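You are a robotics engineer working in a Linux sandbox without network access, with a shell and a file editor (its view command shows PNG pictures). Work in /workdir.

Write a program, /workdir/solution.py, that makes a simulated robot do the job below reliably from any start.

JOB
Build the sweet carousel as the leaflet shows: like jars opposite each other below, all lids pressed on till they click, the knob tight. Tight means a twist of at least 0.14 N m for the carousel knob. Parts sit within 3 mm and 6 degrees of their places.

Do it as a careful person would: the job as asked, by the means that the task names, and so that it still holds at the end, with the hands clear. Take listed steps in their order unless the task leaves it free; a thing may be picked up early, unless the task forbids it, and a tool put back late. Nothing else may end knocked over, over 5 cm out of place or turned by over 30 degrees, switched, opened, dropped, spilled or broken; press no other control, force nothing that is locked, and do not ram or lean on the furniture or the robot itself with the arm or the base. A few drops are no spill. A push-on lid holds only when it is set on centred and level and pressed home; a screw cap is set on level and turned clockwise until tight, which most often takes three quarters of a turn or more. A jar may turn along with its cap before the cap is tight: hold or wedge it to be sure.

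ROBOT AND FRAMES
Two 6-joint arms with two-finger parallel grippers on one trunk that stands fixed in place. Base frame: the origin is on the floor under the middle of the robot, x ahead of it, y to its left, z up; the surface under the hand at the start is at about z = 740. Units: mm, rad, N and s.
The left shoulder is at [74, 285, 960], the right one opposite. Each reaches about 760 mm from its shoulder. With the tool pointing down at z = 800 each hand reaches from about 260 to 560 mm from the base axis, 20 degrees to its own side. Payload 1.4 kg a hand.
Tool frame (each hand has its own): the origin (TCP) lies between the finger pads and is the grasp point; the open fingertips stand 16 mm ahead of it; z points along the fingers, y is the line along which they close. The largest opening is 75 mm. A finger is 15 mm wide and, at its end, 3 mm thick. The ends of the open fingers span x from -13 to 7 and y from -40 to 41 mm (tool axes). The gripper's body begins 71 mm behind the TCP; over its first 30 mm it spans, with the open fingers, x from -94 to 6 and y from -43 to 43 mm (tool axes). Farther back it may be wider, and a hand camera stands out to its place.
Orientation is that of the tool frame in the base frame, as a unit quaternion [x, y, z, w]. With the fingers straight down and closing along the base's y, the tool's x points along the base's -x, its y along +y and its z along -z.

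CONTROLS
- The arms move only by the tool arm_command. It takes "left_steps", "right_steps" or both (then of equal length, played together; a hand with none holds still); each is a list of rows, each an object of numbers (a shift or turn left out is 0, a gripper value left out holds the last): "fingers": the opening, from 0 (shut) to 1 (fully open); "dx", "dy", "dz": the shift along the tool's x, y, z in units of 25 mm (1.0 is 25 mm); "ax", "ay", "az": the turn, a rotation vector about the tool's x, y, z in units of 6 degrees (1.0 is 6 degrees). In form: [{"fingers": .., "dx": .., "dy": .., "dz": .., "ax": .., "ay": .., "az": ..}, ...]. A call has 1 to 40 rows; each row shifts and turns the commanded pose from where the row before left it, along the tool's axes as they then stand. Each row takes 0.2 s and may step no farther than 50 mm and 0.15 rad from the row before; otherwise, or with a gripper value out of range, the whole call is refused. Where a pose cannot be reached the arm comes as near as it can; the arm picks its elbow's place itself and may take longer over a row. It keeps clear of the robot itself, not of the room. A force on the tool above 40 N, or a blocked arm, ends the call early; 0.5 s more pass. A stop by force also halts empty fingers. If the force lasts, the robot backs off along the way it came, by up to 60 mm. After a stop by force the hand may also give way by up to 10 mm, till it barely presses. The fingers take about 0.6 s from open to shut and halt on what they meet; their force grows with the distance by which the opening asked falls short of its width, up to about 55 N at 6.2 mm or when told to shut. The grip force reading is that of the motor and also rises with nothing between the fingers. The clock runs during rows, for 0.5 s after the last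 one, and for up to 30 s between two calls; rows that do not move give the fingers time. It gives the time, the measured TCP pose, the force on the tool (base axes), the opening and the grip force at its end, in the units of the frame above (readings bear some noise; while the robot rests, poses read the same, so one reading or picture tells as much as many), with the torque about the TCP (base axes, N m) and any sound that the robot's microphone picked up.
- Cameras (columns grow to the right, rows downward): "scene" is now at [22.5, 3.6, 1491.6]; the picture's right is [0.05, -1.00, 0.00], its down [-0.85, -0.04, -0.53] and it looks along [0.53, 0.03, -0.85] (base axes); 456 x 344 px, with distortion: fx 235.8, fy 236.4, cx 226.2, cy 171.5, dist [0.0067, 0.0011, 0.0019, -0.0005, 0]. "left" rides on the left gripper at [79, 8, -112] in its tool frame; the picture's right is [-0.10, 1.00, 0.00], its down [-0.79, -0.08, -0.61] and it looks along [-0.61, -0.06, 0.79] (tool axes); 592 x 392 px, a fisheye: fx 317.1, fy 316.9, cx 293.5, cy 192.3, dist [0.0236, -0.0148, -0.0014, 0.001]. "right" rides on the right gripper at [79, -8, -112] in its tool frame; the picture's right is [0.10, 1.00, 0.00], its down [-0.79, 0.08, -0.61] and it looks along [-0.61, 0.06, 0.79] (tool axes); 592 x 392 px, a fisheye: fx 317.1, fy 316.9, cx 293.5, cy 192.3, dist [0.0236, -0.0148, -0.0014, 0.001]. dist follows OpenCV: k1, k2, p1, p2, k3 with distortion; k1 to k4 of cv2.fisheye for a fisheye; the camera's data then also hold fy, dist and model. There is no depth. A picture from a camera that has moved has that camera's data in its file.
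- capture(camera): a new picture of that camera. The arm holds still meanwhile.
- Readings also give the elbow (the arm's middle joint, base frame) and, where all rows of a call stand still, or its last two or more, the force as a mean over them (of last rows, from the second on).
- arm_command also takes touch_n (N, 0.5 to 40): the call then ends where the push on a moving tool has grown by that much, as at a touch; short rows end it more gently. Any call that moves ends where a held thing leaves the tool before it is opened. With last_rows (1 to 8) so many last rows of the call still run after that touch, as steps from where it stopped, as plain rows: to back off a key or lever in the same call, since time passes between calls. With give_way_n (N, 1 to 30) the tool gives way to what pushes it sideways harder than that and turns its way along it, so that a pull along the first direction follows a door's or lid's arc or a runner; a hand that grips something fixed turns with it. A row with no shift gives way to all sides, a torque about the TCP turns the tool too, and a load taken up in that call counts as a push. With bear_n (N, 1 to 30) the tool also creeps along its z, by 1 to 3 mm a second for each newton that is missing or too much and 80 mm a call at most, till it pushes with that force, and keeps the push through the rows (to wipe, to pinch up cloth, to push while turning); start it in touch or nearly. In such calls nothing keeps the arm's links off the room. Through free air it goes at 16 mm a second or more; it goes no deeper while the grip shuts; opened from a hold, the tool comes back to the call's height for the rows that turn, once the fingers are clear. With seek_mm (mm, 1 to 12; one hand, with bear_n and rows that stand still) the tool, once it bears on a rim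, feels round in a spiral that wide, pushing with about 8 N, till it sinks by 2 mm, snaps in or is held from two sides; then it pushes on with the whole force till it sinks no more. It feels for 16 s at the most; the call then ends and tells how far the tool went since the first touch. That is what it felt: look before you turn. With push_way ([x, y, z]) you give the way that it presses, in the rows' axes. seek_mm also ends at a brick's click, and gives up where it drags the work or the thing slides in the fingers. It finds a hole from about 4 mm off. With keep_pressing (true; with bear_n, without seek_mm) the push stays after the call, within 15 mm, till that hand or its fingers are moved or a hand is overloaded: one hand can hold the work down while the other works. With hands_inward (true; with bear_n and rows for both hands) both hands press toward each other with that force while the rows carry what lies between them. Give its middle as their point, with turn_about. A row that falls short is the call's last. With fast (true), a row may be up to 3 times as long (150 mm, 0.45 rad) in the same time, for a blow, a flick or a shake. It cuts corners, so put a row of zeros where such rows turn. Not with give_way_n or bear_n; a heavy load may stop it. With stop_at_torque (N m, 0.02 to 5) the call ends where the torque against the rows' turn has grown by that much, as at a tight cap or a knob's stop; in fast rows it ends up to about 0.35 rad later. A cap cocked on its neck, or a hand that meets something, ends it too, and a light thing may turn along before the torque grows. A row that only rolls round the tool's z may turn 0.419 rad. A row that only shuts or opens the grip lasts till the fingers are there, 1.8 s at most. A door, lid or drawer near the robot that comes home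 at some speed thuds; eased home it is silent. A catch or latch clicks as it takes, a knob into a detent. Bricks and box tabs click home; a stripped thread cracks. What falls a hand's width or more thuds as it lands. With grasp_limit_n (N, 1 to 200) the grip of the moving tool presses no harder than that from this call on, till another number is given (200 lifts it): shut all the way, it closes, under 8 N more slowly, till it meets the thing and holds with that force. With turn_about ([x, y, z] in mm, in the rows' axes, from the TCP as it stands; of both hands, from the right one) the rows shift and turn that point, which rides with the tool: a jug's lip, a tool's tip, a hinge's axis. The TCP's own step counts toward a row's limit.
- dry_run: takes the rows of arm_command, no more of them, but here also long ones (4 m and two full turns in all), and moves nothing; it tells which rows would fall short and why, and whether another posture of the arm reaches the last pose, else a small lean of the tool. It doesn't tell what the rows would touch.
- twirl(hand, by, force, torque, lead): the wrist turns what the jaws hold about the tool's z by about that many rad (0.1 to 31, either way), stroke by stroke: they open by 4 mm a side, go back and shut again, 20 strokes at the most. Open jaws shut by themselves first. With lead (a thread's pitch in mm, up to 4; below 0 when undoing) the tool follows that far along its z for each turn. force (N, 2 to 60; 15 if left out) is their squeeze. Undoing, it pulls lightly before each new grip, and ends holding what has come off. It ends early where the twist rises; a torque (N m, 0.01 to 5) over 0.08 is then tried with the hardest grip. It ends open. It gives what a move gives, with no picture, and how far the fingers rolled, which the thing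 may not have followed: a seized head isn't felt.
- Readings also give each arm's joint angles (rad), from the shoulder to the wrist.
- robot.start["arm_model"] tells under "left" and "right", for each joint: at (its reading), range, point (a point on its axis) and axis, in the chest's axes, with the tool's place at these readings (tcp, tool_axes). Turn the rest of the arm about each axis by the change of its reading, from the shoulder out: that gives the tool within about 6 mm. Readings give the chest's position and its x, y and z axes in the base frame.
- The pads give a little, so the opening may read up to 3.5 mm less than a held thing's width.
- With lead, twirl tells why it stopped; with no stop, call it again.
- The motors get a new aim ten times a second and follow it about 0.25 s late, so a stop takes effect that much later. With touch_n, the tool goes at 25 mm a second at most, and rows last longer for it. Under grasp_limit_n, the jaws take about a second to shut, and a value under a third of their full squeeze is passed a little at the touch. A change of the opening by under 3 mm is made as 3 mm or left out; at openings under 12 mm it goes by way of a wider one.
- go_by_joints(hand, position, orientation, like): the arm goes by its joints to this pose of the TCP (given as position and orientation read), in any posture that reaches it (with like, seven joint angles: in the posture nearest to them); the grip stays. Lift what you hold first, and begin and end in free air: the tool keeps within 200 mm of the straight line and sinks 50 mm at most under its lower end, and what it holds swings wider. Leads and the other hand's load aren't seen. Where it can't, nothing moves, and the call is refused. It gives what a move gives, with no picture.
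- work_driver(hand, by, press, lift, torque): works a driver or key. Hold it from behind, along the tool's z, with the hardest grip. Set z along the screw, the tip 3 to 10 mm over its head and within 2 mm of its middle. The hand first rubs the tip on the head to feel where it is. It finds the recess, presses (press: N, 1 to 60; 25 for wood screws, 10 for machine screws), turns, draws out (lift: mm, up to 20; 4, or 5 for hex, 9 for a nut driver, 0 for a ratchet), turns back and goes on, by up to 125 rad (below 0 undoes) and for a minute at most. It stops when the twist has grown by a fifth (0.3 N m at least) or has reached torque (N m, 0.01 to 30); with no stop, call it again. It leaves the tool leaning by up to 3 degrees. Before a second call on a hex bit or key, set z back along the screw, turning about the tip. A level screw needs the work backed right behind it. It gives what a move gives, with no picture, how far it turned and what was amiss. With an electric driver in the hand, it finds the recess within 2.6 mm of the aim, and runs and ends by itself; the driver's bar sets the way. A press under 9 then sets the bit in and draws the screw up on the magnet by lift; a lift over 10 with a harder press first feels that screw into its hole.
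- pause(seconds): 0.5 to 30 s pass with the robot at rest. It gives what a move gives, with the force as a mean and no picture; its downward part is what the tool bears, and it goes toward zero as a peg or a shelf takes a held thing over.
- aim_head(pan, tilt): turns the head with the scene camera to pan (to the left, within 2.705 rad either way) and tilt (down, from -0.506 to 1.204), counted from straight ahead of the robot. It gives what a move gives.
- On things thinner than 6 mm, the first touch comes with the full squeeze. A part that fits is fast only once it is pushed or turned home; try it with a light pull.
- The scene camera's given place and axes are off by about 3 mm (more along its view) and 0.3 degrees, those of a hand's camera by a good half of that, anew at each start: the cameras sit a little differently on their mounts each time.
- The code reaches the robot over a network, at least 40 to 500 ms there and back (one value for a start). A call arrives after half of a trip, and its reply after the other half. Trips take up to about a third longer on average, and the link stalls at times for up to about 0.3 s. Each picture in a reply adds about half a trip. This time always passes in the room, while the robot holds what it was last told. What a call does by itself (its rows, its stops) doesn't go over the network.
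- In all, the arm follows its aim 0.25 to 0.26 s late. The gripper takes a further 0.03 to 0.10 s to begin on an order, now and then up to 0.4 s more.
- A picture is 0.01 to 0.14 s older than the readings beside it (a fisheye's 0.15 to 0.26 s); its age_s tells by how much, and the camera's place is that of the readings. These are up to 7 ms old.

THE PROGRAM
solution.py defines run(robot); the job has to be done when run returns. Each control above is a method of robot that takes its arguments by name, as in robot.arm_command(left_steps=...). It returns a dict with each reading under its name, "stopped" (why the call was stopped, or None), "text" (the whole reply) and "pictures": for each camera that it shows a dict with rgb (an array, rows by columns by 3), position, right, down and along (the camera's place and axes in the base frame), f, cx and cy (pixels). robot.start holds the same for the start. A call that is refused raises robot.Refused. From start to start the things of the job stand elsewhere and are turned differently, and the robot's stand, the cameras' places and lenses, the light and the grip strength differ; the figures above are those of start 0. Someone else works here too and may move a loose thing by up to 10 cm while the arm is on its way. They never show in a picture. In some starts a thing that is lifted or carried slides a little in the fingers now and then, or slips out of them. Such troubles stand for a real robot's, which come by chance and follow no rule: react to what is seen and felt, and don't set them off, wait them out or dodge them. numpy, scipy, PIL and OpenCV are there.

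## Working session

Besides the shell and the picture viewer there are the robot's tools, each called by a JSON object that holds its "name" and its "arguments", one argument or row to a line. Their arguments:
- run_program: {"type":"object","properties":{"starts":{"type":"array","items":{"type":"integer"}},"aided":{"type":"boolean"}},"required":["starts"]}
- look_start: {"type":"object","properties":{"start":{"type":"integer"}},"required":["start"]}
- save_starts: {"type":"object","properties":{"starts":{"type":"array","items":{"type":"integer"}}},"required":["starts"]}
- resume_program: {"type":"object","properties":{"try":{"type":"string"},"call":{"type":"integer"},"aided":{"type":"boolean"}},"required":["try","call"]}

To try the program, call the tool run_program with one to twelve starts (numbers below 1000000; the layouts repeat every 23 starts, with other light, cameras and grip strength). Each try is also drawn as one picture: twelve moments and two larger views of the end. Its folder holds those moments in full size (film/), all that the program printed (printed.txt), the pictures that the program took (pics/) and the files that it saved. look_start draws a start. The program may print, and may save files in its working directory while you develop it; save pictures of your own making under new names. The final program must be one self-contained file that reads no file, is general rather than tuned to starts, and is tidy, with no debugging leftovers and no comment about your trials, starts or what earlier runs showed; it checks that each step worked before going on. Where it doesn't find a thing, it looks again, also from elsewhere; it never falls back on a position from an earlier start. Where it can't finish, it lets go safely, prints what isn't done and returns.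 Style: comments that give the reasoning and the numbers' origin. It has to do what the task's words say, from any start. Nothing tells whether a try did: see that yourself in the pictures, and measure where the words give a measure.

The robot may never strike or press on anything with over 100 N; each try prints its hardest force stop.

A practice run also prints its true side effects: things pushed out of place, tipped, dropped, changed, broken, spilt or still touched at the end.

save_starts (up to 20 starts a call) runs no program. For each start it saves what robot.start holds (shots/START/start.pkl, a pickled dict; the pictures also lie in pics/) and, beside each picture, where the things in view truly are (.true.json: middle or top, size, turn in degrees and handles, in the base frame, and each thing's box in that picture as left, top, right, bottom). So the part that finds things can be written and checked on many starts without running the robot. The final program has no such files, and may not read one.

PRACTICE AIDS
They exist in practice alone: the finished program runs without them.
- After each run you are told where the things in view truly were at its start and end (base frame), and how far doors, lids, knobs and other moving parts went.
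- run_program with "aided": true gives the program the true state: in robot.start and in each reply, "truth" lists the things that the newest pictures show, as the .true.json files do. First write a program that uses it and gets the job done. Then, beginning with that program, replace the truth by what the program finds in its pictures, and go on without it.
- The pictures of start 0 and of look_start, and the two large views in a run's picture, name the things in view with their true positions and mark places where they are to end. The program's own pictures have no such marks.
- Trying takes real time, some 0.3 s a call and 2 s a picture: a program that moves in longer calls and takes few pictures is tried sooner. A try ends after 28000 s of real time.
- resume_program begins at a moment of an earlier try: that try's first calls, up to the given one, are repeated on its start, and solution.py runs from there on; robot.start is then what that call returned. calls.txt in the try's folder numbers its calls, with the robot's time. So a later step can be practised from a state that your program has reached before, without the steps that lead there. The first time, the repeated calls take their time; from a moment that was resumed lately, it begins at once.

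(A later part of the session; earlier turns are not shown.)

{"name": "run_program", "arguments": {
  "starts": [0],
  "aided": true
}}

```text
start 0: the program ran to its end; ended at 70 s after 25 calls; force stops 0; side effects: none; picture: runs/025_start0/film.png
truly, at the start (base frame, mm): carousel foot middle [530.0, -7.0, 850.0], turned -87.0 degrees; nylon washer middle [340.0, 21.0, 744.0], turned 62.0 degrees; large carousel tier middle [510.0, 402.0, 755.0], turned -21.0 degrees; lemon drop jar middle [576.0, 141.0, 774.0], turned -69.0 degrees; grape drop jar middle [609.0, -131.0, 774.0], turned -95.0 degrees; lemon drop jar middle [499.0, -400.0, 774.0], turned -90.0 degrees; grape drop jar middle [559.0, -501.0, 774.0], turned 8.0 degrees; small carousel tier middle [363.0, 173.0, 770.0], turned -90.0 degrees; mint drop jar middle [589.0, -389.0, 768.0], turned -18.0 degrees; mint drop jar middle [530.0, -186.0, 768.0], turned 95.0 degrees; mint drop jar middle [350.0, -338.0, 768.0], turned 18.0 degrees; spindle sleeve middle [310.0, -91.0, 777.0], turned 125.0 degrees; large jar lid middle [397.0, -143.0, 747.0], turned -179.0 degrees; large jar lid middle [512.0, -280.0, 747.0], turned -71.0 degrees; large jar lid middle [425.0, -243.0, 747.0], turned 22.0 degrees; large jar lid middle [354.0, -422.0, 747.0], turned 66.0 degrees
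truly, at the end (base frame, mm): carousel foot middle [530.0, -7.0, 850.0], turned -87.0 degrees; nylon washer middle [340.0, 21.0, 744.0], turned 62.0 degrees; large carousel tier middle [510.0, 402.0, 755.0], turned -21.0 degrees; lemon drop jar middle [576.0, 141.0, 774.0], turned -69.0 degrees; grape drop jar middle [609.0, -131.0, 774.0], turned -95.0 degrees; lemon drop jar middle [499.0, -400.0, 774.0], turned -90.0 degrees; grape drop jar middle [559.0, -501.0, 774.0], turned 8.0 degrees; small carousel tier middle [363.0, 173.0, 770.0], turned -90.0 degrees; mint drop jar middle [589.0, -389.0, 768.0], turned -18.0 degrees; mint drop jar middle [530.0, -186.0, 768.0], turned 95.0 degrees; mint drop jar middle [350.0, -338.0, 768.0], turned 18.0 degrees; spindle sleeve middle [310.0, -91.0, 777.0], turned 125.0 degrees; large jar lid middle [397.0, -143.0, 747.0], turned -179.0 degrees; large jar lid middle [512.0, -280.0, 747.0], turned -71.0 degrees; large jar lid middle [425.0, -243.0, 747.0], turned 22.0 degrees; large jar lid middle [354.0, -422.0, 747.0], turned 66.0 degrees
start [-1.7  0.6 -3.1] [-3. 10. -3.] [] 22.0
in+out [-3.8 -1.2 -2.1] [-2.  8. -2.] [] 27.4
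sync [-3.6 -1.1 -2. ] [-2.  8. -2.] [] 30.0
 []
after [1.1 0.3 3.3] [ 6. -6.  2.] [] 33.5
in [1.1 1.9 3.1] [ 8. -2.  0.] [] 36.7
out [-3.5 -1.3 -0.6] [-4.  1. -4.] [] 40.0
sync [-3.1 -1.3 -2. ] [-5.  3. -4.] [] 42.7
 []
after [1.4 1.7 4.2] [ 2. -9.  4.] [] 46.3
in [2.1 2.7 3.2] [10. -4.  3.] [] 49.5
here [ 0.4 -0.3  0.1] [0. 0. 0.] [] 52.2
back [-3.9 -0.8 -3. ] [-4.  9. -3.] [] 56.6
up [-0.8 -1.5 -1.4] [ 5. -2.  6.] [] 62.8
far [-64.9   1.   13.9] [ 12. -36.  -1.] ["ar as the arm can: row 12 (row 12: the arm can't take that pose from this posture; short by 16.0 mm and 0.0 rad)"] 66.1
near [-63.    1.1   0.6] [ 8. -3.  2.] [] 70.0
```

```bash
cd /workdir; wc -l src/*.py; cat build.sh; cat src/a_base.py src/b_parts.py
```

```text
   162 src/a_base.py
   238 src/b_parts.py
   205 src/c_vision.py
   216 src/d_arm.py
   264 src/e_world.py
   191 src/f_plan.py
   309 src/g_hands.py
   392 src/h_job.py
  1977 total
#!/bin/bash
# build.sh [tail]: joins the modules; with a tail, the development harness is added
cd /workdir; cat src/*.py > solution.py
if [ -n "$1" ]; then cat dev/tap.py dev/xp.py dev/$1.py >> solution.py; fi
python -m py_compile solution.py && wc -l solution.py
"""Builds the sweet carousel in the order of its leaflet.

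The arms' readings are several millimetres and degrees off, while the holes leave well under a millimetre of play.
So one Kalman filter holds the errors of both arms and all cameras together with the pose of every part, and each
picture refines it through the parts' edges. Every step is planned from that filter and checked in a new picture.
Units are mm, rad and N; a pose is a 4x4 matrix in the base frame.
"""
import itertools
from collections import namedtuple
from contextlib import contextmanager

import cv2
import numpy as np
from scipy.spatial import ConvexHull
from scipy.spatial.transform import Rotation

TABLE = 740.0
UP = np.array([0.0, 0.0, 1.0])
DEG = np.pi / 180


class Trouble(Exception):
    """A step did not work; the text says what was seen or felt."""


# ---------------------------------------------------------------- geometry

def turn(axis, angle):
    """Rotation matrix about the x (0), y (1) or z (2) axis."""
    c, s = np.cos(angle), np.sin(angle)
    i, j = (axis + 1) % 3, (axis + 2) % 3
    R = np.eye(3)
    R[i, i], R[i, j], R[j, i], R[j, j] = c, -s, s, c
    return R


def frame(p=(0, 0, 0), R=None):
    T = np.eye(4)
    T[:3, 3] = p
    if R is not None:
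        T[:3, :3] = R
    return T


def invert(T):
    return frame(-T[:3, 3] @ T[:3, :3], T[:3, :3].T)


def apply(T, points):
    return np.asarray(points, float) @ T[:3, :3].T + T[:3, 3]


def nudge(step):
    """The pose change for three shifts followed by a rotation vector."""
    return frame(step[:3], cv2.Rodrigues(np.array(step[3:], float))[0])


def rotvec(R):
    return Rotation.from_matrix(R).as_rotvec()


def adjoint(T):
    """Takes a small motion in the axes of T to the same motion about the base origin."""
    A = np.zeros((6, 6))
    A[:3, :3] = A[3:, 3:] = T[:3, :3]
    A[:3, 3:] = np.cross(T[:3, 3], T[:3, :3].T).T
    return A


def shifted(T, by):
    return frame(T[:3, 3] + by, T[:3, :3])


def level(T):
    """T turned by the least angle that stands its z axis upright."""
    axis = np.cross(T[:3, 2], UP)
    return frame(T[:3, 3], nudge(np.r_[0, 0, 0, unit(axis) * tilt(T)])[:3, :3] @ T[:3, :3])


def tilt(T):
    return np.arccos(np.clip(T[2, 2], -1, 1))


def unit(v):
    return v / (np.linalg.norm(v, axis=-1, keepdims=True) + 1e-12)


def ray(angle):
    """Level unit vectors at these bearings."""
    return np.stack([np.cos(angle), np.sin(angle), np.zeros_like(angle, dtype=float)], -1)


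def bearing(v):
    return np.arctan2(v[..., 1], v[..., 0])


def apart(a, b):
    return np.hypot(a[..., 0] - b[..., 0], a[..., 1] - b[..., 1])


def wrap(angle, period=2 * np.pi):
    return (angle + period / 2) % period - period / 2


def cheapest(options):
    """Of tuples that begin with a cost, the one with the least."""
    return min(options, key=lambda option: option[0])


def attitude(heading, lean):
    """Tool axes with the fingers closing level, tipped from straight down by lean toward the bearing heading."""
    return turn(2, heading) @ turn(1, np.pi - lean)


# ---------------------------------------------------------------- kinematics
# The link lengths and joint ranges are those of robot.start["arm_model"]; the left arm mirrors the right one.

SIDE = {"left": -1, "right": 1}
UPPER_ARM, FOREARM, ELBOW_OFFSET, WRIST = 263.9, 244.7, 60.0, 71.8
FLANGE_TO_TCP = np.array([43.9, 0.0, 168.5])
Q_LOW = np.array([-2.58, -1.535, 0.035, -1.535, 0.035, -2.059])
Q_HIGH = np.array([3.02, 2.059, 3.054, 1.535, 3.106, 2.059])
# The plate that carries the arms, as the head's camera shows it: its front left top corner.
PLATE = np.array([146.0, 420.0, 893.0])


def shoulder(hand):
    return np.array([60.0, -300.0 * SIDE[hand], 960.0])


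def forward(hand, q):
    """The tool pose, and a point on each joint's axis with the direction of that axis."""
    m = SIDE[hand]
    R1 = turn(2, m * q[0])
    R2, R3, R4 = (R1 @ turn(1, a) for a in np.cumsum(q[1:4]))
    R5 = R4 @ turn(0, m * (q[4] - np.pi / 2))
    R6 = R5 @ turn(2, m * q[5])
    points = np.cumsum([shoulder(hand), 20.2 * R1[:, 0], UPPER_ARM * R2[:, 2],
                        R3 @ [-ELBOW_OFFSET, 0, FOREARM], WRIST * R4[:, 2], np.zeros(3)], 0)
    axes = np.array([m * UP, R1[:, 1], R1[:, 1], R1[:, 1], m * R4[:, 0], m * R5[:, 2]])
    return frame(points[5] + R6 @ FLANGE_TO_TCP, R6), points, axes


def inverse(hand, T):
    """Joint angles with the elbow up; beyond the arm's length they give the stretched arm."""
    m = SIDE[hand]
    w = apply(T, -FLANGE_TO_TCP) - shoulder(hand)
    A = turn(2, -bearing(w)) @ T[:3, :3]
    pitch = np.arctan2(A[0, 2], A[2, 2]) % (2 * np.pi)
    r = np.hypot(w[0], w[1]) - 20.2 - WRIST * np.sin(pitch)
    z = w[2] - WRIST * np.cos(pitch)
    a, b = UPPER_ARM, np.hypot(ELBOW_OFFSET, FOREARM)
    bend = np.arccos(np.clip((r * r + z * z - a * a - b * b) / (2 * a * b), -1, 1))
    q2 = np.arctan2(r, z) - np.arctan2(b * np.sin(bend), a + b * np.cos(bend))
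    q3 = bend + np.arctan2(ELBOW_OFFSET, FOREARM)
    return np.array([m * bearing(w), q2, q3, pitch - q2 - q3,
                     np.pi / 2 - m * np.arcsin(np.clip(A[1, 2], -1, 1)), m * np.arctan2(A[1, 0], A[1, 1])])


def joint_torques(points, axes, at, force):
    """Torques (N m) that a force at a point puts on the joints."""
    return (np.cross(at - points, force) * axes).sum(1) / 1000


# ---------------------------------------------------------------- the parts of the kit
# Sizes were measured in close pictures. A part's own frame has its origin in the middle of its underside.

# An edge is a circle (or the pair of side lines of a cylinder) across which a mix of the colour channels falls.
MIXES = dict(light=(1 / 3, 1 / 3, 1 / 3), dark=(-1 / 3, -1 / 3, -1 / 3), red=(1, -1, 0), shade=(1, 0, 0),
             yellow=(.5, .5, -1), green=(-.5, 1, -.5), purple=(0, -1, 1), blue=(-1, 0, 1), brass=(1, 0, -1),
             either=(0, 0, 0))
Edge = namedtuple("Edge", "form mix radius z z_top middle", defaults=(0.0, (0.0, 0.0)))

# solids: cylinders (radius, bottom, top). grip: the radius where it is taken, the fingertips' usual and greatest height.
# patch: radius and height of a spot that shows the part's colour; tint: that spot's hue range (degrees), least
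# saturation and range of brightness, all relative to the table top. weight: N. pockets: their places on a tier.
Kind = namedtuple("Kind", "count solids edges grip patch tint weight pockets", defaults=((),))


def tier(radius, hub_top, pockets, circle, pocket_radius, grip_height, weight):
    places = [circle * ray(2 * np.pi * i / pockets)[:2] for i in range(pockets)]
    edges = [Edge("top", "red", radius, 10), Edge("bottom", "red", radius, 0), Edge("hole", "shade", 5.1, hub_top)]
    edges += [Edge("hole", "shade", pocket_radius, 9.4, middle=place) for place in places]
    return Kind(1, [(radius, 0, 10), (13, 10, hub_top)], edges, (13, grip_height, hub_top - 12), (30, 10),
                (335, 375, .4, .6, 3), weight, places)


def jar(count, mix, hues, radius, height, label, weight):
    edges = [Edge("low", mix, radius, label[0]), Edge("high", mix, radius, label[1]), Edge("sides", mix, radius, *label)]
    return Kind(count, [(radius, 0, height - 11), (radius - 6, height - 11, height)], edges,
                (radius, .45 * height, height - 22), (radius, np.mean(label)), (*hues, .2, .5, 3.5), weight)


def disc(mix, radius, height):
    return [Edge("top", mix, radius, height), Edge("bottom", mix, radius, 0), Edge("sides", mix, radius, 0, height)]


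# In the order of the leaflet.
KINDS = {
    "foot": Kind(1, [(75, 0, 10), (13, 10, 35), (5, 35, 221)],
                 [Edge("top", "dark", 73.95, 8.4), Edge("bottom", "dark", 73.95, 0), Edge("sides", "either", 5, 120, 205),
                  Edge("sides", "either", 4, 207, 221)],
                 None, (50, 10), (0, 360, 0, .2, .95), 0),
    "washer": Kind(1, [(16, 0, 8)], disc("light", 15.9, 8) + [Edge("crease", "light", 16.1, 8), Edge("hole", "light", 5.4, 8)],
                   (16, 1.5, 3), (11, 8), (0, 360, 0, 1.5, 9), 0.1),
    "large tier": tier(97.6, 30, 4, 64.0, 28.2, 13, 2.6),
    "grape jar": jar(2, "purple", (240, 290), 27, 69, (21.7, 40.7), 1.15),
    "lemon jar": jar(2, "yellow", (42, 75), 27, 69, (21.7, 40.7), 1.15),
    "white lid": Kind(4, [(22, 0, 15)], [Edge("top", "light", 21.35, 15), Edge("crease", "light", 21.9, 13.8),
                                         Edge("bottom", "light", 22, 0), Edge("sides", "light", 22, 0, 14)],
                      (22, 3, 8), (0, 15), (0, 360, 0, 1.5, 9), 0.1),
    "sleeve": Kind(1, [(11, 0, 75)], [Edge("rim", "light", 11, 75), Edge("hole", "light", 5.3, 75), Edge("sides", "either", 11, 0, 75),
                                      Edge("bottom", "either", 11, 0)],
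                   (11, 45, 60), (8, 75), (0, 360, 0, .9, 9), 0.5),
    "small tier": tier(81.8, 60, 3, 53.1, 24.2, 30, 2.0),
    "knob": Kind(1, [(8.3, 0, 17), (13.5, 17, 32)],
                 [Edge("dome", "brass", 13.3, 28.7, 33.7), Edge("sides", "brass", 13.3, 17.5, 29),
                  Edge("bottom", "brass", 8.2, 0), Edge("sides", "brass", 8.2, 0, 17)],
                 (13.5, 15, 24), (5, 28), (25, 60, .4, .4, 4), 0.5),
    "mint jar": jar(3, "green", (115, 170), 23, 57, (17.4, 32.7), 0.7),
    "blue lid": Kind(3, [(19, 0, 14.5)], disc("blue", 18.6, 14.4), (19, 3, 8), (0, 14.4), (205, 238, .35, .8, 5), 0.1),
}

Outline = namedtuple("Outline", "points along outward mix length edge")


def outline(kind, eye):
    """Points on the edges of a part that show from the place eye, all in the part's own frame."""
    pieces = []
    for index, edge in enumerate(KINDS[kind].edges):
        if edge.form == "sides":
            n = max(2, int((edge.z_top - edge.z) / 5))
            graze = np.arccos(min(1, edge.radius / (np.hypot(eye[0], eye[1]) + 1e-9)))
            out = np.repeat(ray(bearing(eye) + np.array([graze, -graze])), n, 0)
            points = edge.radius * out + np.outer(np.tile(np.linspace(edge.z, edge.z_top, n + 2)[1:-1], 2), UP)
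            along, shows, length = 0 * out + UP, np.full(2 * n, graze > 1), (edge.z_top - edge.z) / (n + 1)
        else:
            n = int(np.clip(1.6 * edge.radius, 14, 90))
            out = ray(2 * np.pi * (np.arange(n) + .5) / n)
            points = edge.radius * out + [*edge.middle, edge.z]
            along, length = np.cross(UP, out), 2 * np.pi * edge.radius / n
            view = unit(eye - points)
            side, face = (view * out).sum(1), view[:, 2]
            if edge.form == "dome":
                # The silhouette of a flattened half ball climbs its far side until the surface faces across the view.
                rise = np.arctan2(-side * (edge.z_top - edge.z), face * edge.radius)[:, None]
                points = edge.radius * np.cos(rise) * out + (edge.z + (edge.z_top - edge.z) * np.sin(rise)) * UP
            # A rim is a silhouette where just one of the two surfaces that meet in it faces the camera.
            shows, out = {"top": ((side * face < 0) & (abs(side) > .05), out + UP),
                          "bottom": ((side * face > 0) & (abs(side) > .12), out - UP),
                          "dome": ((side < -.1) & (face > .05), out + UP),
                          "crease": ((side > .2) & (face > .15), out),
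                          "rim": (face > .25, out),
                          "hole": (face > .25, -out),
                          "low": (side > .2, 0 * out - UP),
                          "high": (side > .2, 0 * out + UP)}[edge.form]
        k = shows.sum()
        pieces.append((points[shows], along[shows], out[shows], np.tile(np.float32(MIXES[edge.mix]), (k, 1)),
                       np.full(k, length), np.full(k, index)))
    return Outline(*map(np.concatenate, zip(*pieces)))


# ---------------------------------------------------------------- what is believed, and how firmly

class Belief:
    """An error-state Kalman filter. Each owner holds its own best values and takes corrections through correct()."""

    def __init__(self):
        self.cov = np.zeros((0, 0))
        self.owners = []

    def add(self, owner, spread):
        n, k = len(self.cov), len(spread)
        self.cov = np.pad(self.cov, (0, k))
        self.owners.append(owner)
        owner.states = slice(n, n + k)
        self.loosen(owner, spread)

    def loosen(self, owner, spread):
        self.cov[owner.states, owner.states] += np.diag(np.square(spread))

    def replace(self, states, mapping):
        """The errors of these states become the given linear mapping of all errors."""
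        self.cov[states] = mapping @ self.cov
        self.cov[:, states] = self.cov @ mapping.T

    def learn(self, mapping, information, pull):
        """Takes in a measurement of mapping @ errors; pull is its information times the measured value."""
        spread = self.cov @ mapping.T
        gain = spread @ np.linalg.inv(np.eye(len(pull)) + information @ mapping @ spread)
        self.cov -= gain @ information @ spread.T
        self.cov = (self.cov + self.cov.T) / 2
        change = gain @ pull
        for owner in self.owners:
            owner.correct(change[owner.states])


class Node:
    """A frame that hangs on a parent (None: on the base frame), with six errors along and about its own axes."""

    def __init__(self, belief, parent, local, spread):
        self.belief, self.parent, self.local = belief, parent, local
        belief.add(self, spread)

    def pose(self):
        return self.parent.pose() @ self.local if self.parent else self.local

    def place(self):
        return self.pose()[:3, 3]

    def motion(self):
        """How each error moves this frame, as a motion about the base origin."""
        J = self.parent.motion() if self.parent else np.zeros((6, len(self.belief.cov)))
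        J[:, self.states] += adjoint(self.pose())
        return J

    def motion_against(self, other):
        """How each error moves this frame against another one, in this frame's axes."""
        return adjoint(invert(self.pose())) @ (self.motion() - (other.motion() if other else 0))

    def correct(self, change):
        self.local = self.local @ nudge(change)

    def hang(self, parent, pose, kept, spread):
        """Hangs the frame on a new parent at this pose. kept (6x6) says which of its errors remain."""
        mapping = kept @ self.motion_against(parent)
        self.parent, self.local = parent, invert(parent.pose()) @ pose if parent else pose
        self.belief.replace(self.states, mapping)
        self.belief.loosen(self, spread)

    def reset(self, parent, local, spread):
        """Hangs the frame on a parent anew and forgets what was known of it."""
        self.hang(parent, parent.pose() @ local if parent else local, np.zeros((6, 6)), spread)


def play(across, up=0.0, tipped=0.0, spun=0.0):
    """The spread of a part's six errors, from mm and degrees."""
    return np.array([across, across, up, tipped * DEG, tipped * DEG, spun * DEG])


class Seat(namedtuple("Seat", "host spot catches play")):
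    """A place for a part. spot: where its underside ends, in the frame of the host (None: on the table).
    catches: the heights above that at which it can catch on its way down. play: how loosely it sits there."""

    def place(self):
        return apply(self.host.pose(), self.spot) if self.host else np.array(self.spot)

    def tier(self):
        """The tier that the seat turns with, if any."""
        return self.host and next((part for part in self.host.chain() if part.kind.pockets), None)


class Part(Node):
    def __init__(self, belief, name):
        super().__init__(belief, None, np.eye(4), np.zeros(6))
        self.name, self.kind = name, KINDS[name]
        self.sighting = None    # how it matched the newest picture; None if it was hidden there
        self.credit = 0         # recent pictures that showed it on the table, less those that did not
        self.origin = None      # its find (kind, camera, place), till a second picture has shown it
        self.lost = False       # clearly missing from where it was believed to be
        self.seat = None        # where it was last let go
        self.fitted = False     # seen to sit properly in its seat on the carousel
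        self.fast = False       # a lid that has clicked
        self.attempts = []      # the arm and the lean of each attempt to bring it somewhere
        self.moves = 0          # how often it was moved out of the carousel's way
        self.failures = 0       # attempts to make it fast that did not work

    def chain(self):
        """This part and those that bear it, from the top down."""
        return [self] + (self.parent.chain() if isinstance(self.parent, Part) else [])

    def grudge(self, arm, lean):
        """A cost for taking it as before, so that an attempt that did not work is varied."""
        return sum(.4 + .4 * (lean == earlier) for taker, earlier in self.attempts if taker is arm)

    def settle(self, slack=0):
        """Expects the part in its seat again, as loosely as it sits there and by this slack more."""
        host, pose = self.seat.host, self.pose()
        spin = turn(2, bearing((invert(host.pose()) @ pose if host else pose)[:3, 0]))
        spot = self.seat.spot if host else [*pose[:2, 3], TABLE]
        self.reset(host, frame(spot, spin), self.seat.play + slack)

    def spin_unknown(self):
        last = self.states.stop - 1
        return len(self.kind.pockets) > 0 and self.belief.cov[last, last] > (6 * DEG) ** 2

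    def spin_by(self, angle, doubt):
        """The part has turned about its axis by this angle, give or take so many degrees."""
        kept = np.diag([1, 1, 1, 1, 1, 0]) @ adjoint(frame(R=turn(2, -angle)))
        self.hang(self.parent, self.pose() @ frame(R=turn(2, angle)), kept, play(0, spun=doubt))

    @contextmanager
    def turned(self, angle):
        """Imagines the part, and all that it carries, turned by this angle for a moment."""
        local = self.local
        self.local = local @ frame(R=turn(2, angle))
        try:
            yield
        finally:
            self.local = local
```

```bash
cd /workdir; cat src/d_arm.py src/f_plan.py
```

```text
# ---------------------------------------------------------------- an arm

FULL_OPENING = 75.0
FINGERTIP = np.array([6.5, 0, 16])      # the corner of the fingers that is lowest when the tool leans
# The joints are springs (N m / rad) with dry friction, so each stops short of its command by a dead band (rad).
STIFFNESS = np.array([80, 80, 80, 10, 10, 10.0])
DEAD_BAND = np.array([3.5, 11, 10, 7, 4.5, 5]) / 1000
# Mean and spread of the error model: the stand's shift (mm) and tilt; each joint's zero; the links' bending per N m
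# at joints 2 to 5; each joint's backlash; and a small rest in each joint that changes as the arm moves on.
ARM_ERRORS = np.r_[np.zeros(12), .001, .002, .006, .004, np.full(6, -.001), np.zeros(6)]
ARM_SPREADS = np.r_[6, 4, 4, .012, .018, .005, np.full(6, .035), .003, .003, .006, .008, np.full(6, .0015), np.full(6, .0015)]


def blob(middle, radius=0.0, half_height=0.0, rounding=0.0):
    """Everything that can collide is an upright cylinder with a rounded skin; a ball is one of no size."""
    return [*middle, radius, half_height, rounding]


def gaps(a, b):
    """The distance between each of the blobs a and each of the blobs b; below zero where they overlap."""
    a, b = a[:, None], b[None]
    across = apart(a, b) - a[..., 3] - b[..., 3]
    up = abs(a[..., 2] - b[..., 2]) - a[..., 4] - b[..., 4]
    return (np.hypot(np.maximum(across, 0), np.maximum(up, 0)) + np.minimum(np.maximum(across, up), 0)
            - a[..., 5] - b[..., 5])


def finger_balls():
    """One finger, its inner face at y = 0: a wedge 15 mm wide and 3 thick at its end, 70 wide and 22 thick at its root."""
    balls = []
    for z in (14.5, 6, -3, -13, -25, -39, -54):
        r = np.interp(z, (-55, 14.5), (11, 1.5))
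        near, far = 7 - r, np.interp(z, (-62, -43, -11, 15), (-66, -52, -31, -8.6)) + r
        balls += [(x, r, z, r) for x in np.linspace(near, far, 3 if z > -10 else 4)]
    return np.array(balls)


FINGER = finger_balls()
# The gripper's body as the task gives it, and the motor behind it.
BODY = np.array([(x, y, -80, 15) for x in (-79, -56, -32, -9) for y in (-28, 0, 28)]
                + [(x, y, -67, 4) for x in (-90, -44, 2) for y in (-39, -13, 13, 39)]
                + [(-44, 0, -125, 36), (-44, 0, -168, 40), (-110, 0, -168, 38)] + [(x, 0, -125, 9) for x in (10, 30, 50)], float)


class Arm:
    """Knows where its tool truly is, as far as the belief does, and moves it there."""

    def __init__(self, robot, belief, hand):
        self.robot, self.belief, self.hand = robot, belief, hand
        self.errors = ARM_ERRORS.copy()
        belief.add(self, ARM_SPREADS)
        self.held, self.heard = None, ""
        self.sense = np.zeros(6)            # which way each joint last moved, from -1 to 1
        self.dead_band, self.bias = DEAD_BAND.copy(), np.zeros(6)
        self.q = None
        self.read(robot.start)
        self.command, self.aim = self.q.copy(), self.read_pose
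        self.mount = invert(self.read_pose) @ camera_frame(robot.start["pictures"][hand])
        self.camera = Node(belief, self, self.mount, play(1.6, 2, .2, .2))
        self.body = np.vstack([BODY, [*apply(self.mount, [0, 0, -6]), 17]])

    def read(self, reply):
        self.read_pose = frame(reply[self.hand + "_position"],
                               Rotation.from_quat(reply[self.hand + "_orientation"]).as_matrix())
        self.opening = reply[self.hand + "_gripper_width"]
        self.heard += str(reply.get("heard") or "")
        self.set_joints(inverse(self.hand, self.read_pose))

    def set_joints(self, q):
        if self.q is not None:
            # The model's small rest is forgotten over a third of a radian of joint travel.
            kept, rest = np.exp(-np.linalg.norm(q - self.q) / .35), slice(self.states.stop - 6, self.states.stop)
            self.errors[-6:] *= kept
            self.belief.replace(rest, kept * np.eye(len(self.belief.cov))[rest])
            self.belief.cov[rest, rest] += np.diag((1 - kept ** 2) * ARM_SPREADS[-6:] ** 2)
        self.q, self.known = q, None

    def correct(self, change):
        self.errors += change
        self.known = None

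    def load(self, q, push=0.0):
        """Joint torques from the weight of what is held, and from pushing down with the fingertips."""
        T, points, axes = forward(self.hand, q)
        weight = self.held.kind.weight if self.held else 0
        return joint_torques(points, axes, apply(T, [0, 0, 8] if self.held else FINGERTIP), (push - weight) * UP)

    def effects(self, q):
        """How the true joint angles depend on the errors that follow the stand's."""
        T, points, axes = forward(self.hand, q)
        torque = self.load(q)
        # Rough weights (N) of the upper arm, forearm, wrist and gripper, each borne by the joints before it.
        for joints, at, weight in ((2, points[1:3].mean(0), 15), (3, points[2:4].mean(0), 10),
                                   (4, points[4], 9), (5, points[5] + 80 * T[:3, 2], 7)):
            torque[:joints] += joint_torques(points, axes, at, -weight * UP)[:joints]
        return np.hstack([np.eye(6), np.diag(torque)[:, 1:5], np.diag(self.sense), np.eye(6)])

    def stand(self):
        return frame(shoulder(self.hand)) @ nudge(self.errors[:6]) @ frame(-shoulder(self.hand))

    def pose(self):
        if self.known is None:
            self.known = self.stand() @ forward(self.hand, self.q + self.effects(self.q) @ self.errors[6:])[0]
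        return self.known

    def motion(self):
        effects = self.effects(self.q)
        _, points, axes = forward(self.hand, self.q + effects @ self.errors[6:])
        J = np.zeros((6, len(self.belief.cov)))
        J[:, self.states] = np.hstack([adjoint(frame(shoulder(self.hand))),
                                       adjoint(self.stand()) @ np.vstack([np.cross(points, axes).T, axes.T]) @ effects])
        return J

    def joints_for(self, T):
        """The joint readings at which the tool truly stands at T."""
        q = inverse(self.hand, invert(self.stand()) @ T)
        return q - self.effects(q) @ self.errors[6:]

    def room_in_joints(self, T):
        """How far (rad) the joints stay from their stops at T. An elbow within 0.2 rad of straight counts as one."""
        q = inverse(self.hand, invert(self.stand()) @ T) - self.errors[6:12]
        return min((q - Q_LOW).min(), (Q_HIGH - q).min(), q[2] - .45)

    def balls(self, T, opening):
        """The fingers and the rest of the arm as balls (x, y, z, radius), with the tool at T."""
        fingers = np.vstack([(FINGER + [0, opening / 2, 0, 0]) * [1, side, 1, 1] for side in (1, -1)])
        _, points, _ = forward(self.hand, inverse(self.hand, T))
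        links = [(*(points[i] + u * (points[i + 1] - points[i])), 48) for i in (1, 2) for u in (.25, .5, .75, 1)]
        fingers, body = (np.c_[apply(T, b[:, :3]), b[:, 3]] for b in (fingers, self.body))
        return fingers, np.vstack([body, links])

    def send(self, commands, opening=None, **options):
        """Plays these joint commands, one a row, as steps of the commanded pose."""
        for first in range(0, len(commands), 40):
            rows = []
            for self.command in commands[first:first + 40]:
                goal = forward(self.hand, self.command)[0]
                step = invert(self.aim) @ goal
                # A row may hold 50 mm and 0.15 rad.
                n = int(max(np.linalg.norm(step[:3, 3]) / 49, np.linalg.norm(rotvec(step[:3, :3])) / .147)) + 1
                piece = rotvec(step[:3, :3]) / n
                for i in range(n):
                    shift = step[:3, 3] @ nudge(np.r_[0, 0, 0, i * piece])[:3, :3] / n
                    rows.append(dict(zip(("dx", "dy", "dz", "ax", "ay", "az"), np.r_[shift / 25, piece / (6 * DEG)].tolist())))
                self.aim = goal
            if opening is not None:
                rows[0]["fingers"] = float(np.clip(opening / FULL_OPENING, 0, 1))
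            for start in range(0, len(rows), 40):
                reply = self.robot.arm_command(**{self.hand + "_steps": rows[start:start + 40]}, **options)
                self.read(reply)
                if reply["stopped"]:
                    self.command, self.aim = self.q.copy(), self.read_pose
                    self.sense[:] = 0
                    raise Trouble(f"the {self.hand} arm was stopped: {reply['stopped']}")
        return reply

    def follow(self, poses, opening=None, free=True, push=0.0, rest=1):
        """Moves through these true tool poses, pushing down with so many newtons (one figure, or one for each pose).
        Each joint is commanded ahead by its dead band and by its give under the load. What is still missing after
        a move in free air improves those allowances."""
        # A row that only moves the fingers lasts till they are there.
        commands, before = [] if opening is None else [self.command], self.q
        for T, newtons in zip(poses, np.broadcast_to(push, len(poses))):
            q = self.joints_for(T)
            self.sense = np.clip(self.sense + (q - before) / .003, -1, 1)
            commands.append(q + self.bias + self.dead_band * self.sense - self.load(q, newtons) / STIFFNESS)
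            before = q
        reply = self.send(commands + commands[-1:] * rest, opening)
        if free and "out of reach" not in reply["text"]:
            missing = before - self.q
            self.bias = np.clip(self.bias + np.where(abs(missing) > .02, .8, .3) * missing, -.04, .04)
            self.dead_band = np.clip(self.dead_band + .12 * np.clip(missing, -.01, .01) * self.sense, 0, 2 * DEAD_BAND)
        return reply

    def move(self, T, step=12, **options):
        """A straight move that starts and ends gently, with rows of this many mm at the most."""
        start = self.pose()
        return self.follow(eased(lambda u: between(start, T, u), start, T, step), **options)

    def strength(self, T):
        """The hardest push (N) at T: an arm counts as blocked once its command runs 130 mm or 0.43 rad ahead."""
        q = self.joints_for(T)
        step = invert(forward(self.hand, q)[0]) @ forward(self.hand, q - self.load(q, 20) / STIFFNESS)[0]
        return 20 * min(125 / np.linalg.norm(step[:3, 3]), .41 / np.linalg.norm(rotvec(step[:3, :3])))

    def grip(self, opening, **options):
        return self.send([self.command] * 2, opening, **options)


def between(A, B, u):
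    return frame(A[:3, 3] + u * (B[:3, 3] - A[:3, 3]), A[:3, :3] @ nudge(np.r_[0, 0, 0, u * rotvec(A[:3, :3].T @ B[:3, :3])])[:3, :3])


def pace(steps):
    """Shares up to 1 on a cosine's pace, for a way that is so many of its longest steps long."""
    n = max(3, int(np.ceil(np.pi / 2 * steps)))
    return (1 - np.cos(np.pi * np.arange(1, n + 1) / n)) / 2


def eased(path, A, B, step):
    """Poses along path(0..1) from A to B; a radian of turning counts as 300 mm."""
    length = max(np.linalg.norm(B[:3, 3] - A[:3, 3]), 300 * np.linalg.norm(rotvec(A[:3, :3].T @ B[:3, :3])))
    return [path(u) for u in pace(length / step)]


def swung(hand, A, B, u):
    """The pose at the share u of a swing about the shoulder from A to B; it stays in reach where both ends are."""
    hub = frame(shoulder(hand))
    a, b = (bearing(T[:3, 3] - hub[:3, 3]) for T in (A, B))
    flat_a, flat_b = (frame(R=turn(2, -angle)) @ invert(hub) @ T for angle, T in ((a, A), (b, B)))
    flat = between(flat_a, flat_b, u)
    # Far out it keeps to the chord, since an arc would bulge toward whatever stands behind the parts.
    flat[0, 3] = max(min(flat[0, 3], 350), flat[0, 3] * np.cos((b - a) / 2) / np.cos((b - a) * (u - .5)))
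    return hub @ frame(R=turn(2, a + u * (b - a))) @ flat


# ---------------------------------------------------------------- planning

CLUTTER_TOP = TABLE + 75        # the tallest loose part, the sleeve
TABLE_BLOB = blob((0, 0, 0), 1e4, TABLE)
# The robot's plate as a row of discs with two small ones for its corners, the arms' bases and the head's mast.
ROBOT_BLOBS = np.array([blob((PLATE[0] - 108, y, 0), 110, PLATE[2]) for y in np.linspace(108 - PLATE[1], PLATE[1] - 108, 11)]
                       + [blob((PLATE[0] - 18, side * (PLATE[1] - 18), 0), 24, PLATE[2]) for side in (1, -1)]
                       + [blob(shoulder(hand), 62, 30) for hand in SIDE] + [blob((-20, 0, 1200), 50, 400)])
# The room that each tier takes up with its jars: radius, bottom and top above the table.
LADEN_TIERS = {"large tier": (98, 43, 122), "small tier": (82, 148, 215)}


def part_blobs(part, T):
    return [blob(apply(T, [0, 0, (bottom + top) / 2]), radius, (top - bottom) / 2 + radius * np.sin(tilt(T)))
            for radius, bottom, top in part.kind.solids]


def as_blobs(balls):
    return np.c_[balls[:, :3], np.zeros((len(balls), 2)), balls[:, 3]]


def fingertip_pose(point, heading, lean):
    R = attitude(heading, lean)
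    return frame(point - R @ FINGERTIP, R)


def grasp_pose(place, kind, heading, lean):
    """The tool pose that holds a part standing at this place."""
    # At a strong lean the camera hangs low; the grip then moves up to keep its middle 25 mm above the table.
    camera = 133 * np.cos(lean) - 76 * np.sin(lean)
    height = np.clip(TABLE + 25 - camera - place[2], *kind.grip[1:])
    # The pad lies ahead of the fingertips' corner by half a fingertip when the tool points down, and evenly about
    # it at 45 degrees.
    return fingertip_pose(place + height * UP - 7.5 * (1 - lean / (45 * DEG)) * ray(heading), heading, lean)


def usual_hold(kind, lean):
    """A part's pose in the tool after it was taken from the table with this lean."""
    return invert(grasp_pose(TABLE * UP, kind, 0.0, lean)) @ frame(TABLE * UP)


def tool_for(hold, place, heading):
    """The tool pose, at this heading, that stands a part with this pose in the tool upright at a place."""
    R = level(frame(R=attitude(heading, 0)) @ hold)[:3, :3] @ hold[:3, :3].T
    R = turn(2, heading - heading_of(R)) @ R
    return frame(place - R @ hold[:3, 3], R)


def heading_of(T):
    return bearing(T[:3, 1]) - np.pi / 2


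def open_width(kind, spare=11):
    return min(FULL_OPENING, 2 * (kind.grip[0] + spare))


def hover_height(kind):
    """How far above its hold the hand waits: fingertips over the part's top, and far enough for an even descent."""
    return max(25, kind.solids[-1][2] - kind.grip[1] + 8)


class Planner:
    """Answers where an arm has room, for the things as they are believed to stand when it is made, or as they will
    stand by the time that the leaflet calls for the kind named until."""

    def __init__(self, world, arm, until="washer"):
        self.arm = arm
        other = next(a for a in world.arms.values() if a is not arm)
        built = list(KINDS)[1:list(KINDS).index(until)]
        entries = [(part, b) for part in world.parts if part.parent is not arm and not (part.name in built and world.loose(part))
                   for b in part_blobs(part, part.pose())]
        entries += [(None, blob(foot.place() + (bottom + top) / 2 * UP, radius, (top - bottom) / 2))
                    for name, (radius, bottom, top) in LADEN_TIERS.items() if name in built for foot in world.named("foot")]
        entries += [("table", TABLE_BLOB)] + [(None, b) for b in (*ROBOT_BLOBS, *world.backdrop)]
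        self.owners, self.blobs = [owner for owner, _ in entries], np.array([b for _, b in entries])
        self.other_arm = as_blobs(np.vstack(other.balls(other.pose(), other.opening)))[::2]

    def but(self, spared):
        return self.blobs[[not any(owner is s for s in spared) for owner in self.owners]]

    def blobs_at(self, T, opening):
        """The fingers, and the rest of the hand and forearm. The upper arm starts on the robot, so it is left out."""
        fingers, rest = self.arm.balls(T, opening)
        return as_blobs(fingers), as_blobs(np.delete(rest, np.s_[-8:-4], 0))

    def room(self, T, opening, gone=(), touched=(), cargo=None):
        """The least gap of the arm with its tool at T. Parts that are gone do not count; those that are touched
        count for the arm but not for its fingers. cargo is a held part with its pose in the tool."""
        fingers, rest = self.blobs_at(T, opening)
        least = min(gaps(fingers, self.but((*gone, *touched))).min(), gaps(rest, self.but(gone)).min())
        if gaps(rest, ROBOT_BLOBS).min() < 70:
            # The robot refuses poses that, by its own readings, come within about 20 mm of its body.
            as_read = forward(self.arm.hand, self.arm.joints_for(T))[0]
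            least = min(least, gaps(np.vstack(self.blobs_at(as_read, opening)), ROBOT_BLOBS).min() - 20)
        if cargo:
            least = min(least, gaps(np.array(part_blobs(cargo[0], T @ cargo[1])), self.but(gone)).min())
        return least

    def strain(self, poses, opening, **spared):
        """A cost for standing at all of these poses: it grows as gaps and joint ranges run out; inf if they do."""
        joints = min(self.arm.room_in_joints(T) for T in poses)
        if joints < .05:
            return np.inf
        room = min(self.room(T, opening, **spared) for T in poses)
        return np.inf if room < 2 else .05 / joints + (8 / min(room, 25)) ** 2

    def best_heading(self, place, poses_at, opening, **spared):
        """The least strain and its heading; the arm likes to work in its own plane."""
        own = bearing(place - shoulder(self.arm.hand))
        best = np.inf, own
        for off in np.outer([0, 7, 14, 22, 31, 41, 52, 65, 80, 100], [DEG, -DEG]).ravel()[1:]:
            if .6 * off ** 2 < best[0]:
                best = min(best, (.6 * off ** 2 + self.strain(poses_at(own + off), opening, **spared), own + off))
        return best

    def pick(self, part, lean, place=None):
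        """The least strain of taking a part (from another place, if given) with this lean, and the heading for it."""
        gone, place = ((), part.place()) if place is None else ((part,), place)

        def poses(heading):
            T = grasp_pose(place, part.kind, heading, lean)
            return [T, shifted(T, hover_height(part.kind) * UP)]
        return self.best_heading(place, poses, open_width(part.kind), touched=(part, "table"), gone=gone)

    def setting(self, part, hold, seat):
        """The least strain of setting a part into a seat, the heading for it, and the height from which the part
        must slide down by itself: on the spindle, the gripper's body stops the hand early."""
        place, top, options = seat.place(), max(seat.catches, default=0), []
        # A slide of up to 80 mm makes no sound, and it starts 20 mm or more below the last catch.
        for slide in range(0, int(np.clip(min(seat.catches, default=0) - 20, 0, 80)) + 1, 10):
            strain, heading = self.best_heading(
                place, lambda heading: [tool_for(hold, place + height * UP, heading) for height in (top + 22, slide)],
                open_width(part.kind, 7), gone=(part,), touched=(seat.host or "table",))
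            options.append((strain + slide / 30, heading, slide))
            if strain < .5:
                break
        return cheapest(options)

    def route(self, goal, opening):
        """Tool poses that lead to the goal with the most room, up to 30 mm, by the shortest of a few detours."""
        arm, start = self.arm, self.arm.pose()
        cargo = arm.held and (arm.held, arm.held.local)
        hub = shoulder(arm.hand)

        def room(T):
            if arm.room_in_joints(T) < 0:
                return -99
            others = gaps(as_blobs(np.vstack(arm.balls(T, opening)))[::3], self.other_arm).min() - 20
            return min(self.room(T, opening, cargo=cargo), others)

        def via(T, radius, height):
            out = min(radius, apart(T[:3, 3], hub)) * ray(bearing(T[:3, 3] - hub))
            return frame([*(hub + out)[:2], max(height, T[2, 3])], T[:3, :3])

        def astray(T):
            return shifted(T, dice.normal(100 * UP - 50 * ray(heading_of(T)), 60))

        def length(stops):
            return sum(np.linalg.norm(a[:3, 3] - b[:3, 3]) for a, b in zip(stops, stops[1:]))

        ways, dice = [[start, goal]], np.random.default_rng(0)
        for radius, height in itertools.product((900, 420, 340, 270), (0, 900, 960, 1010, 1060)):
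            a, b = via(start, radius, height), via(goal, radius, height)
            ways += [[start, a, goal], [start, b, goal], [start, a, b, goal]]
        ways.sort(key=length)
        # Where the carousel blocks all plain detours, random ones find a way round it.
        plain = len(ways)
        for _ in range(150):
            a, b = astray(start), astray(goal)
            ways += [[start, via(b, 340, 1010), b, goal], [start, a, via(a, 340, 1010), goal], [start, a, b, goal]]
        # Near either end the path need only be as free as that end is, and gain room as it leaves it.
        ends = [(T[:3, 3], room(T)) for T in (start, goal)]
        best = -22, None
        for i, stops in enumerate(ways):
            legs = [(a, b) for a, b in zip(stops, stops[1:]) if not np.allclose(a, b)] or [(start, goal)]
            poses = [T for a, b in legs for T in eased(lambda u: swung(arm.hand, a, b, u), a, b, 32)]
            spare = np.inf
            for T in poses[::-4] + poses:
                wanted = min(30, *(gap - 2 + .15 * np.linalg.norm(T[:3, 3] - end) for end, gap in ends))
                spare = min(spare, room(T) - wanted)
                if spare <= best[0]:
                    break
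            else:
                best = spare, poses
            if best[0] >= (0 if i < plain else -5):
                break
        if best[1] is None:
            raise Trouble(f"the {arm.hand} arm has no free way")
        return best[1]
```

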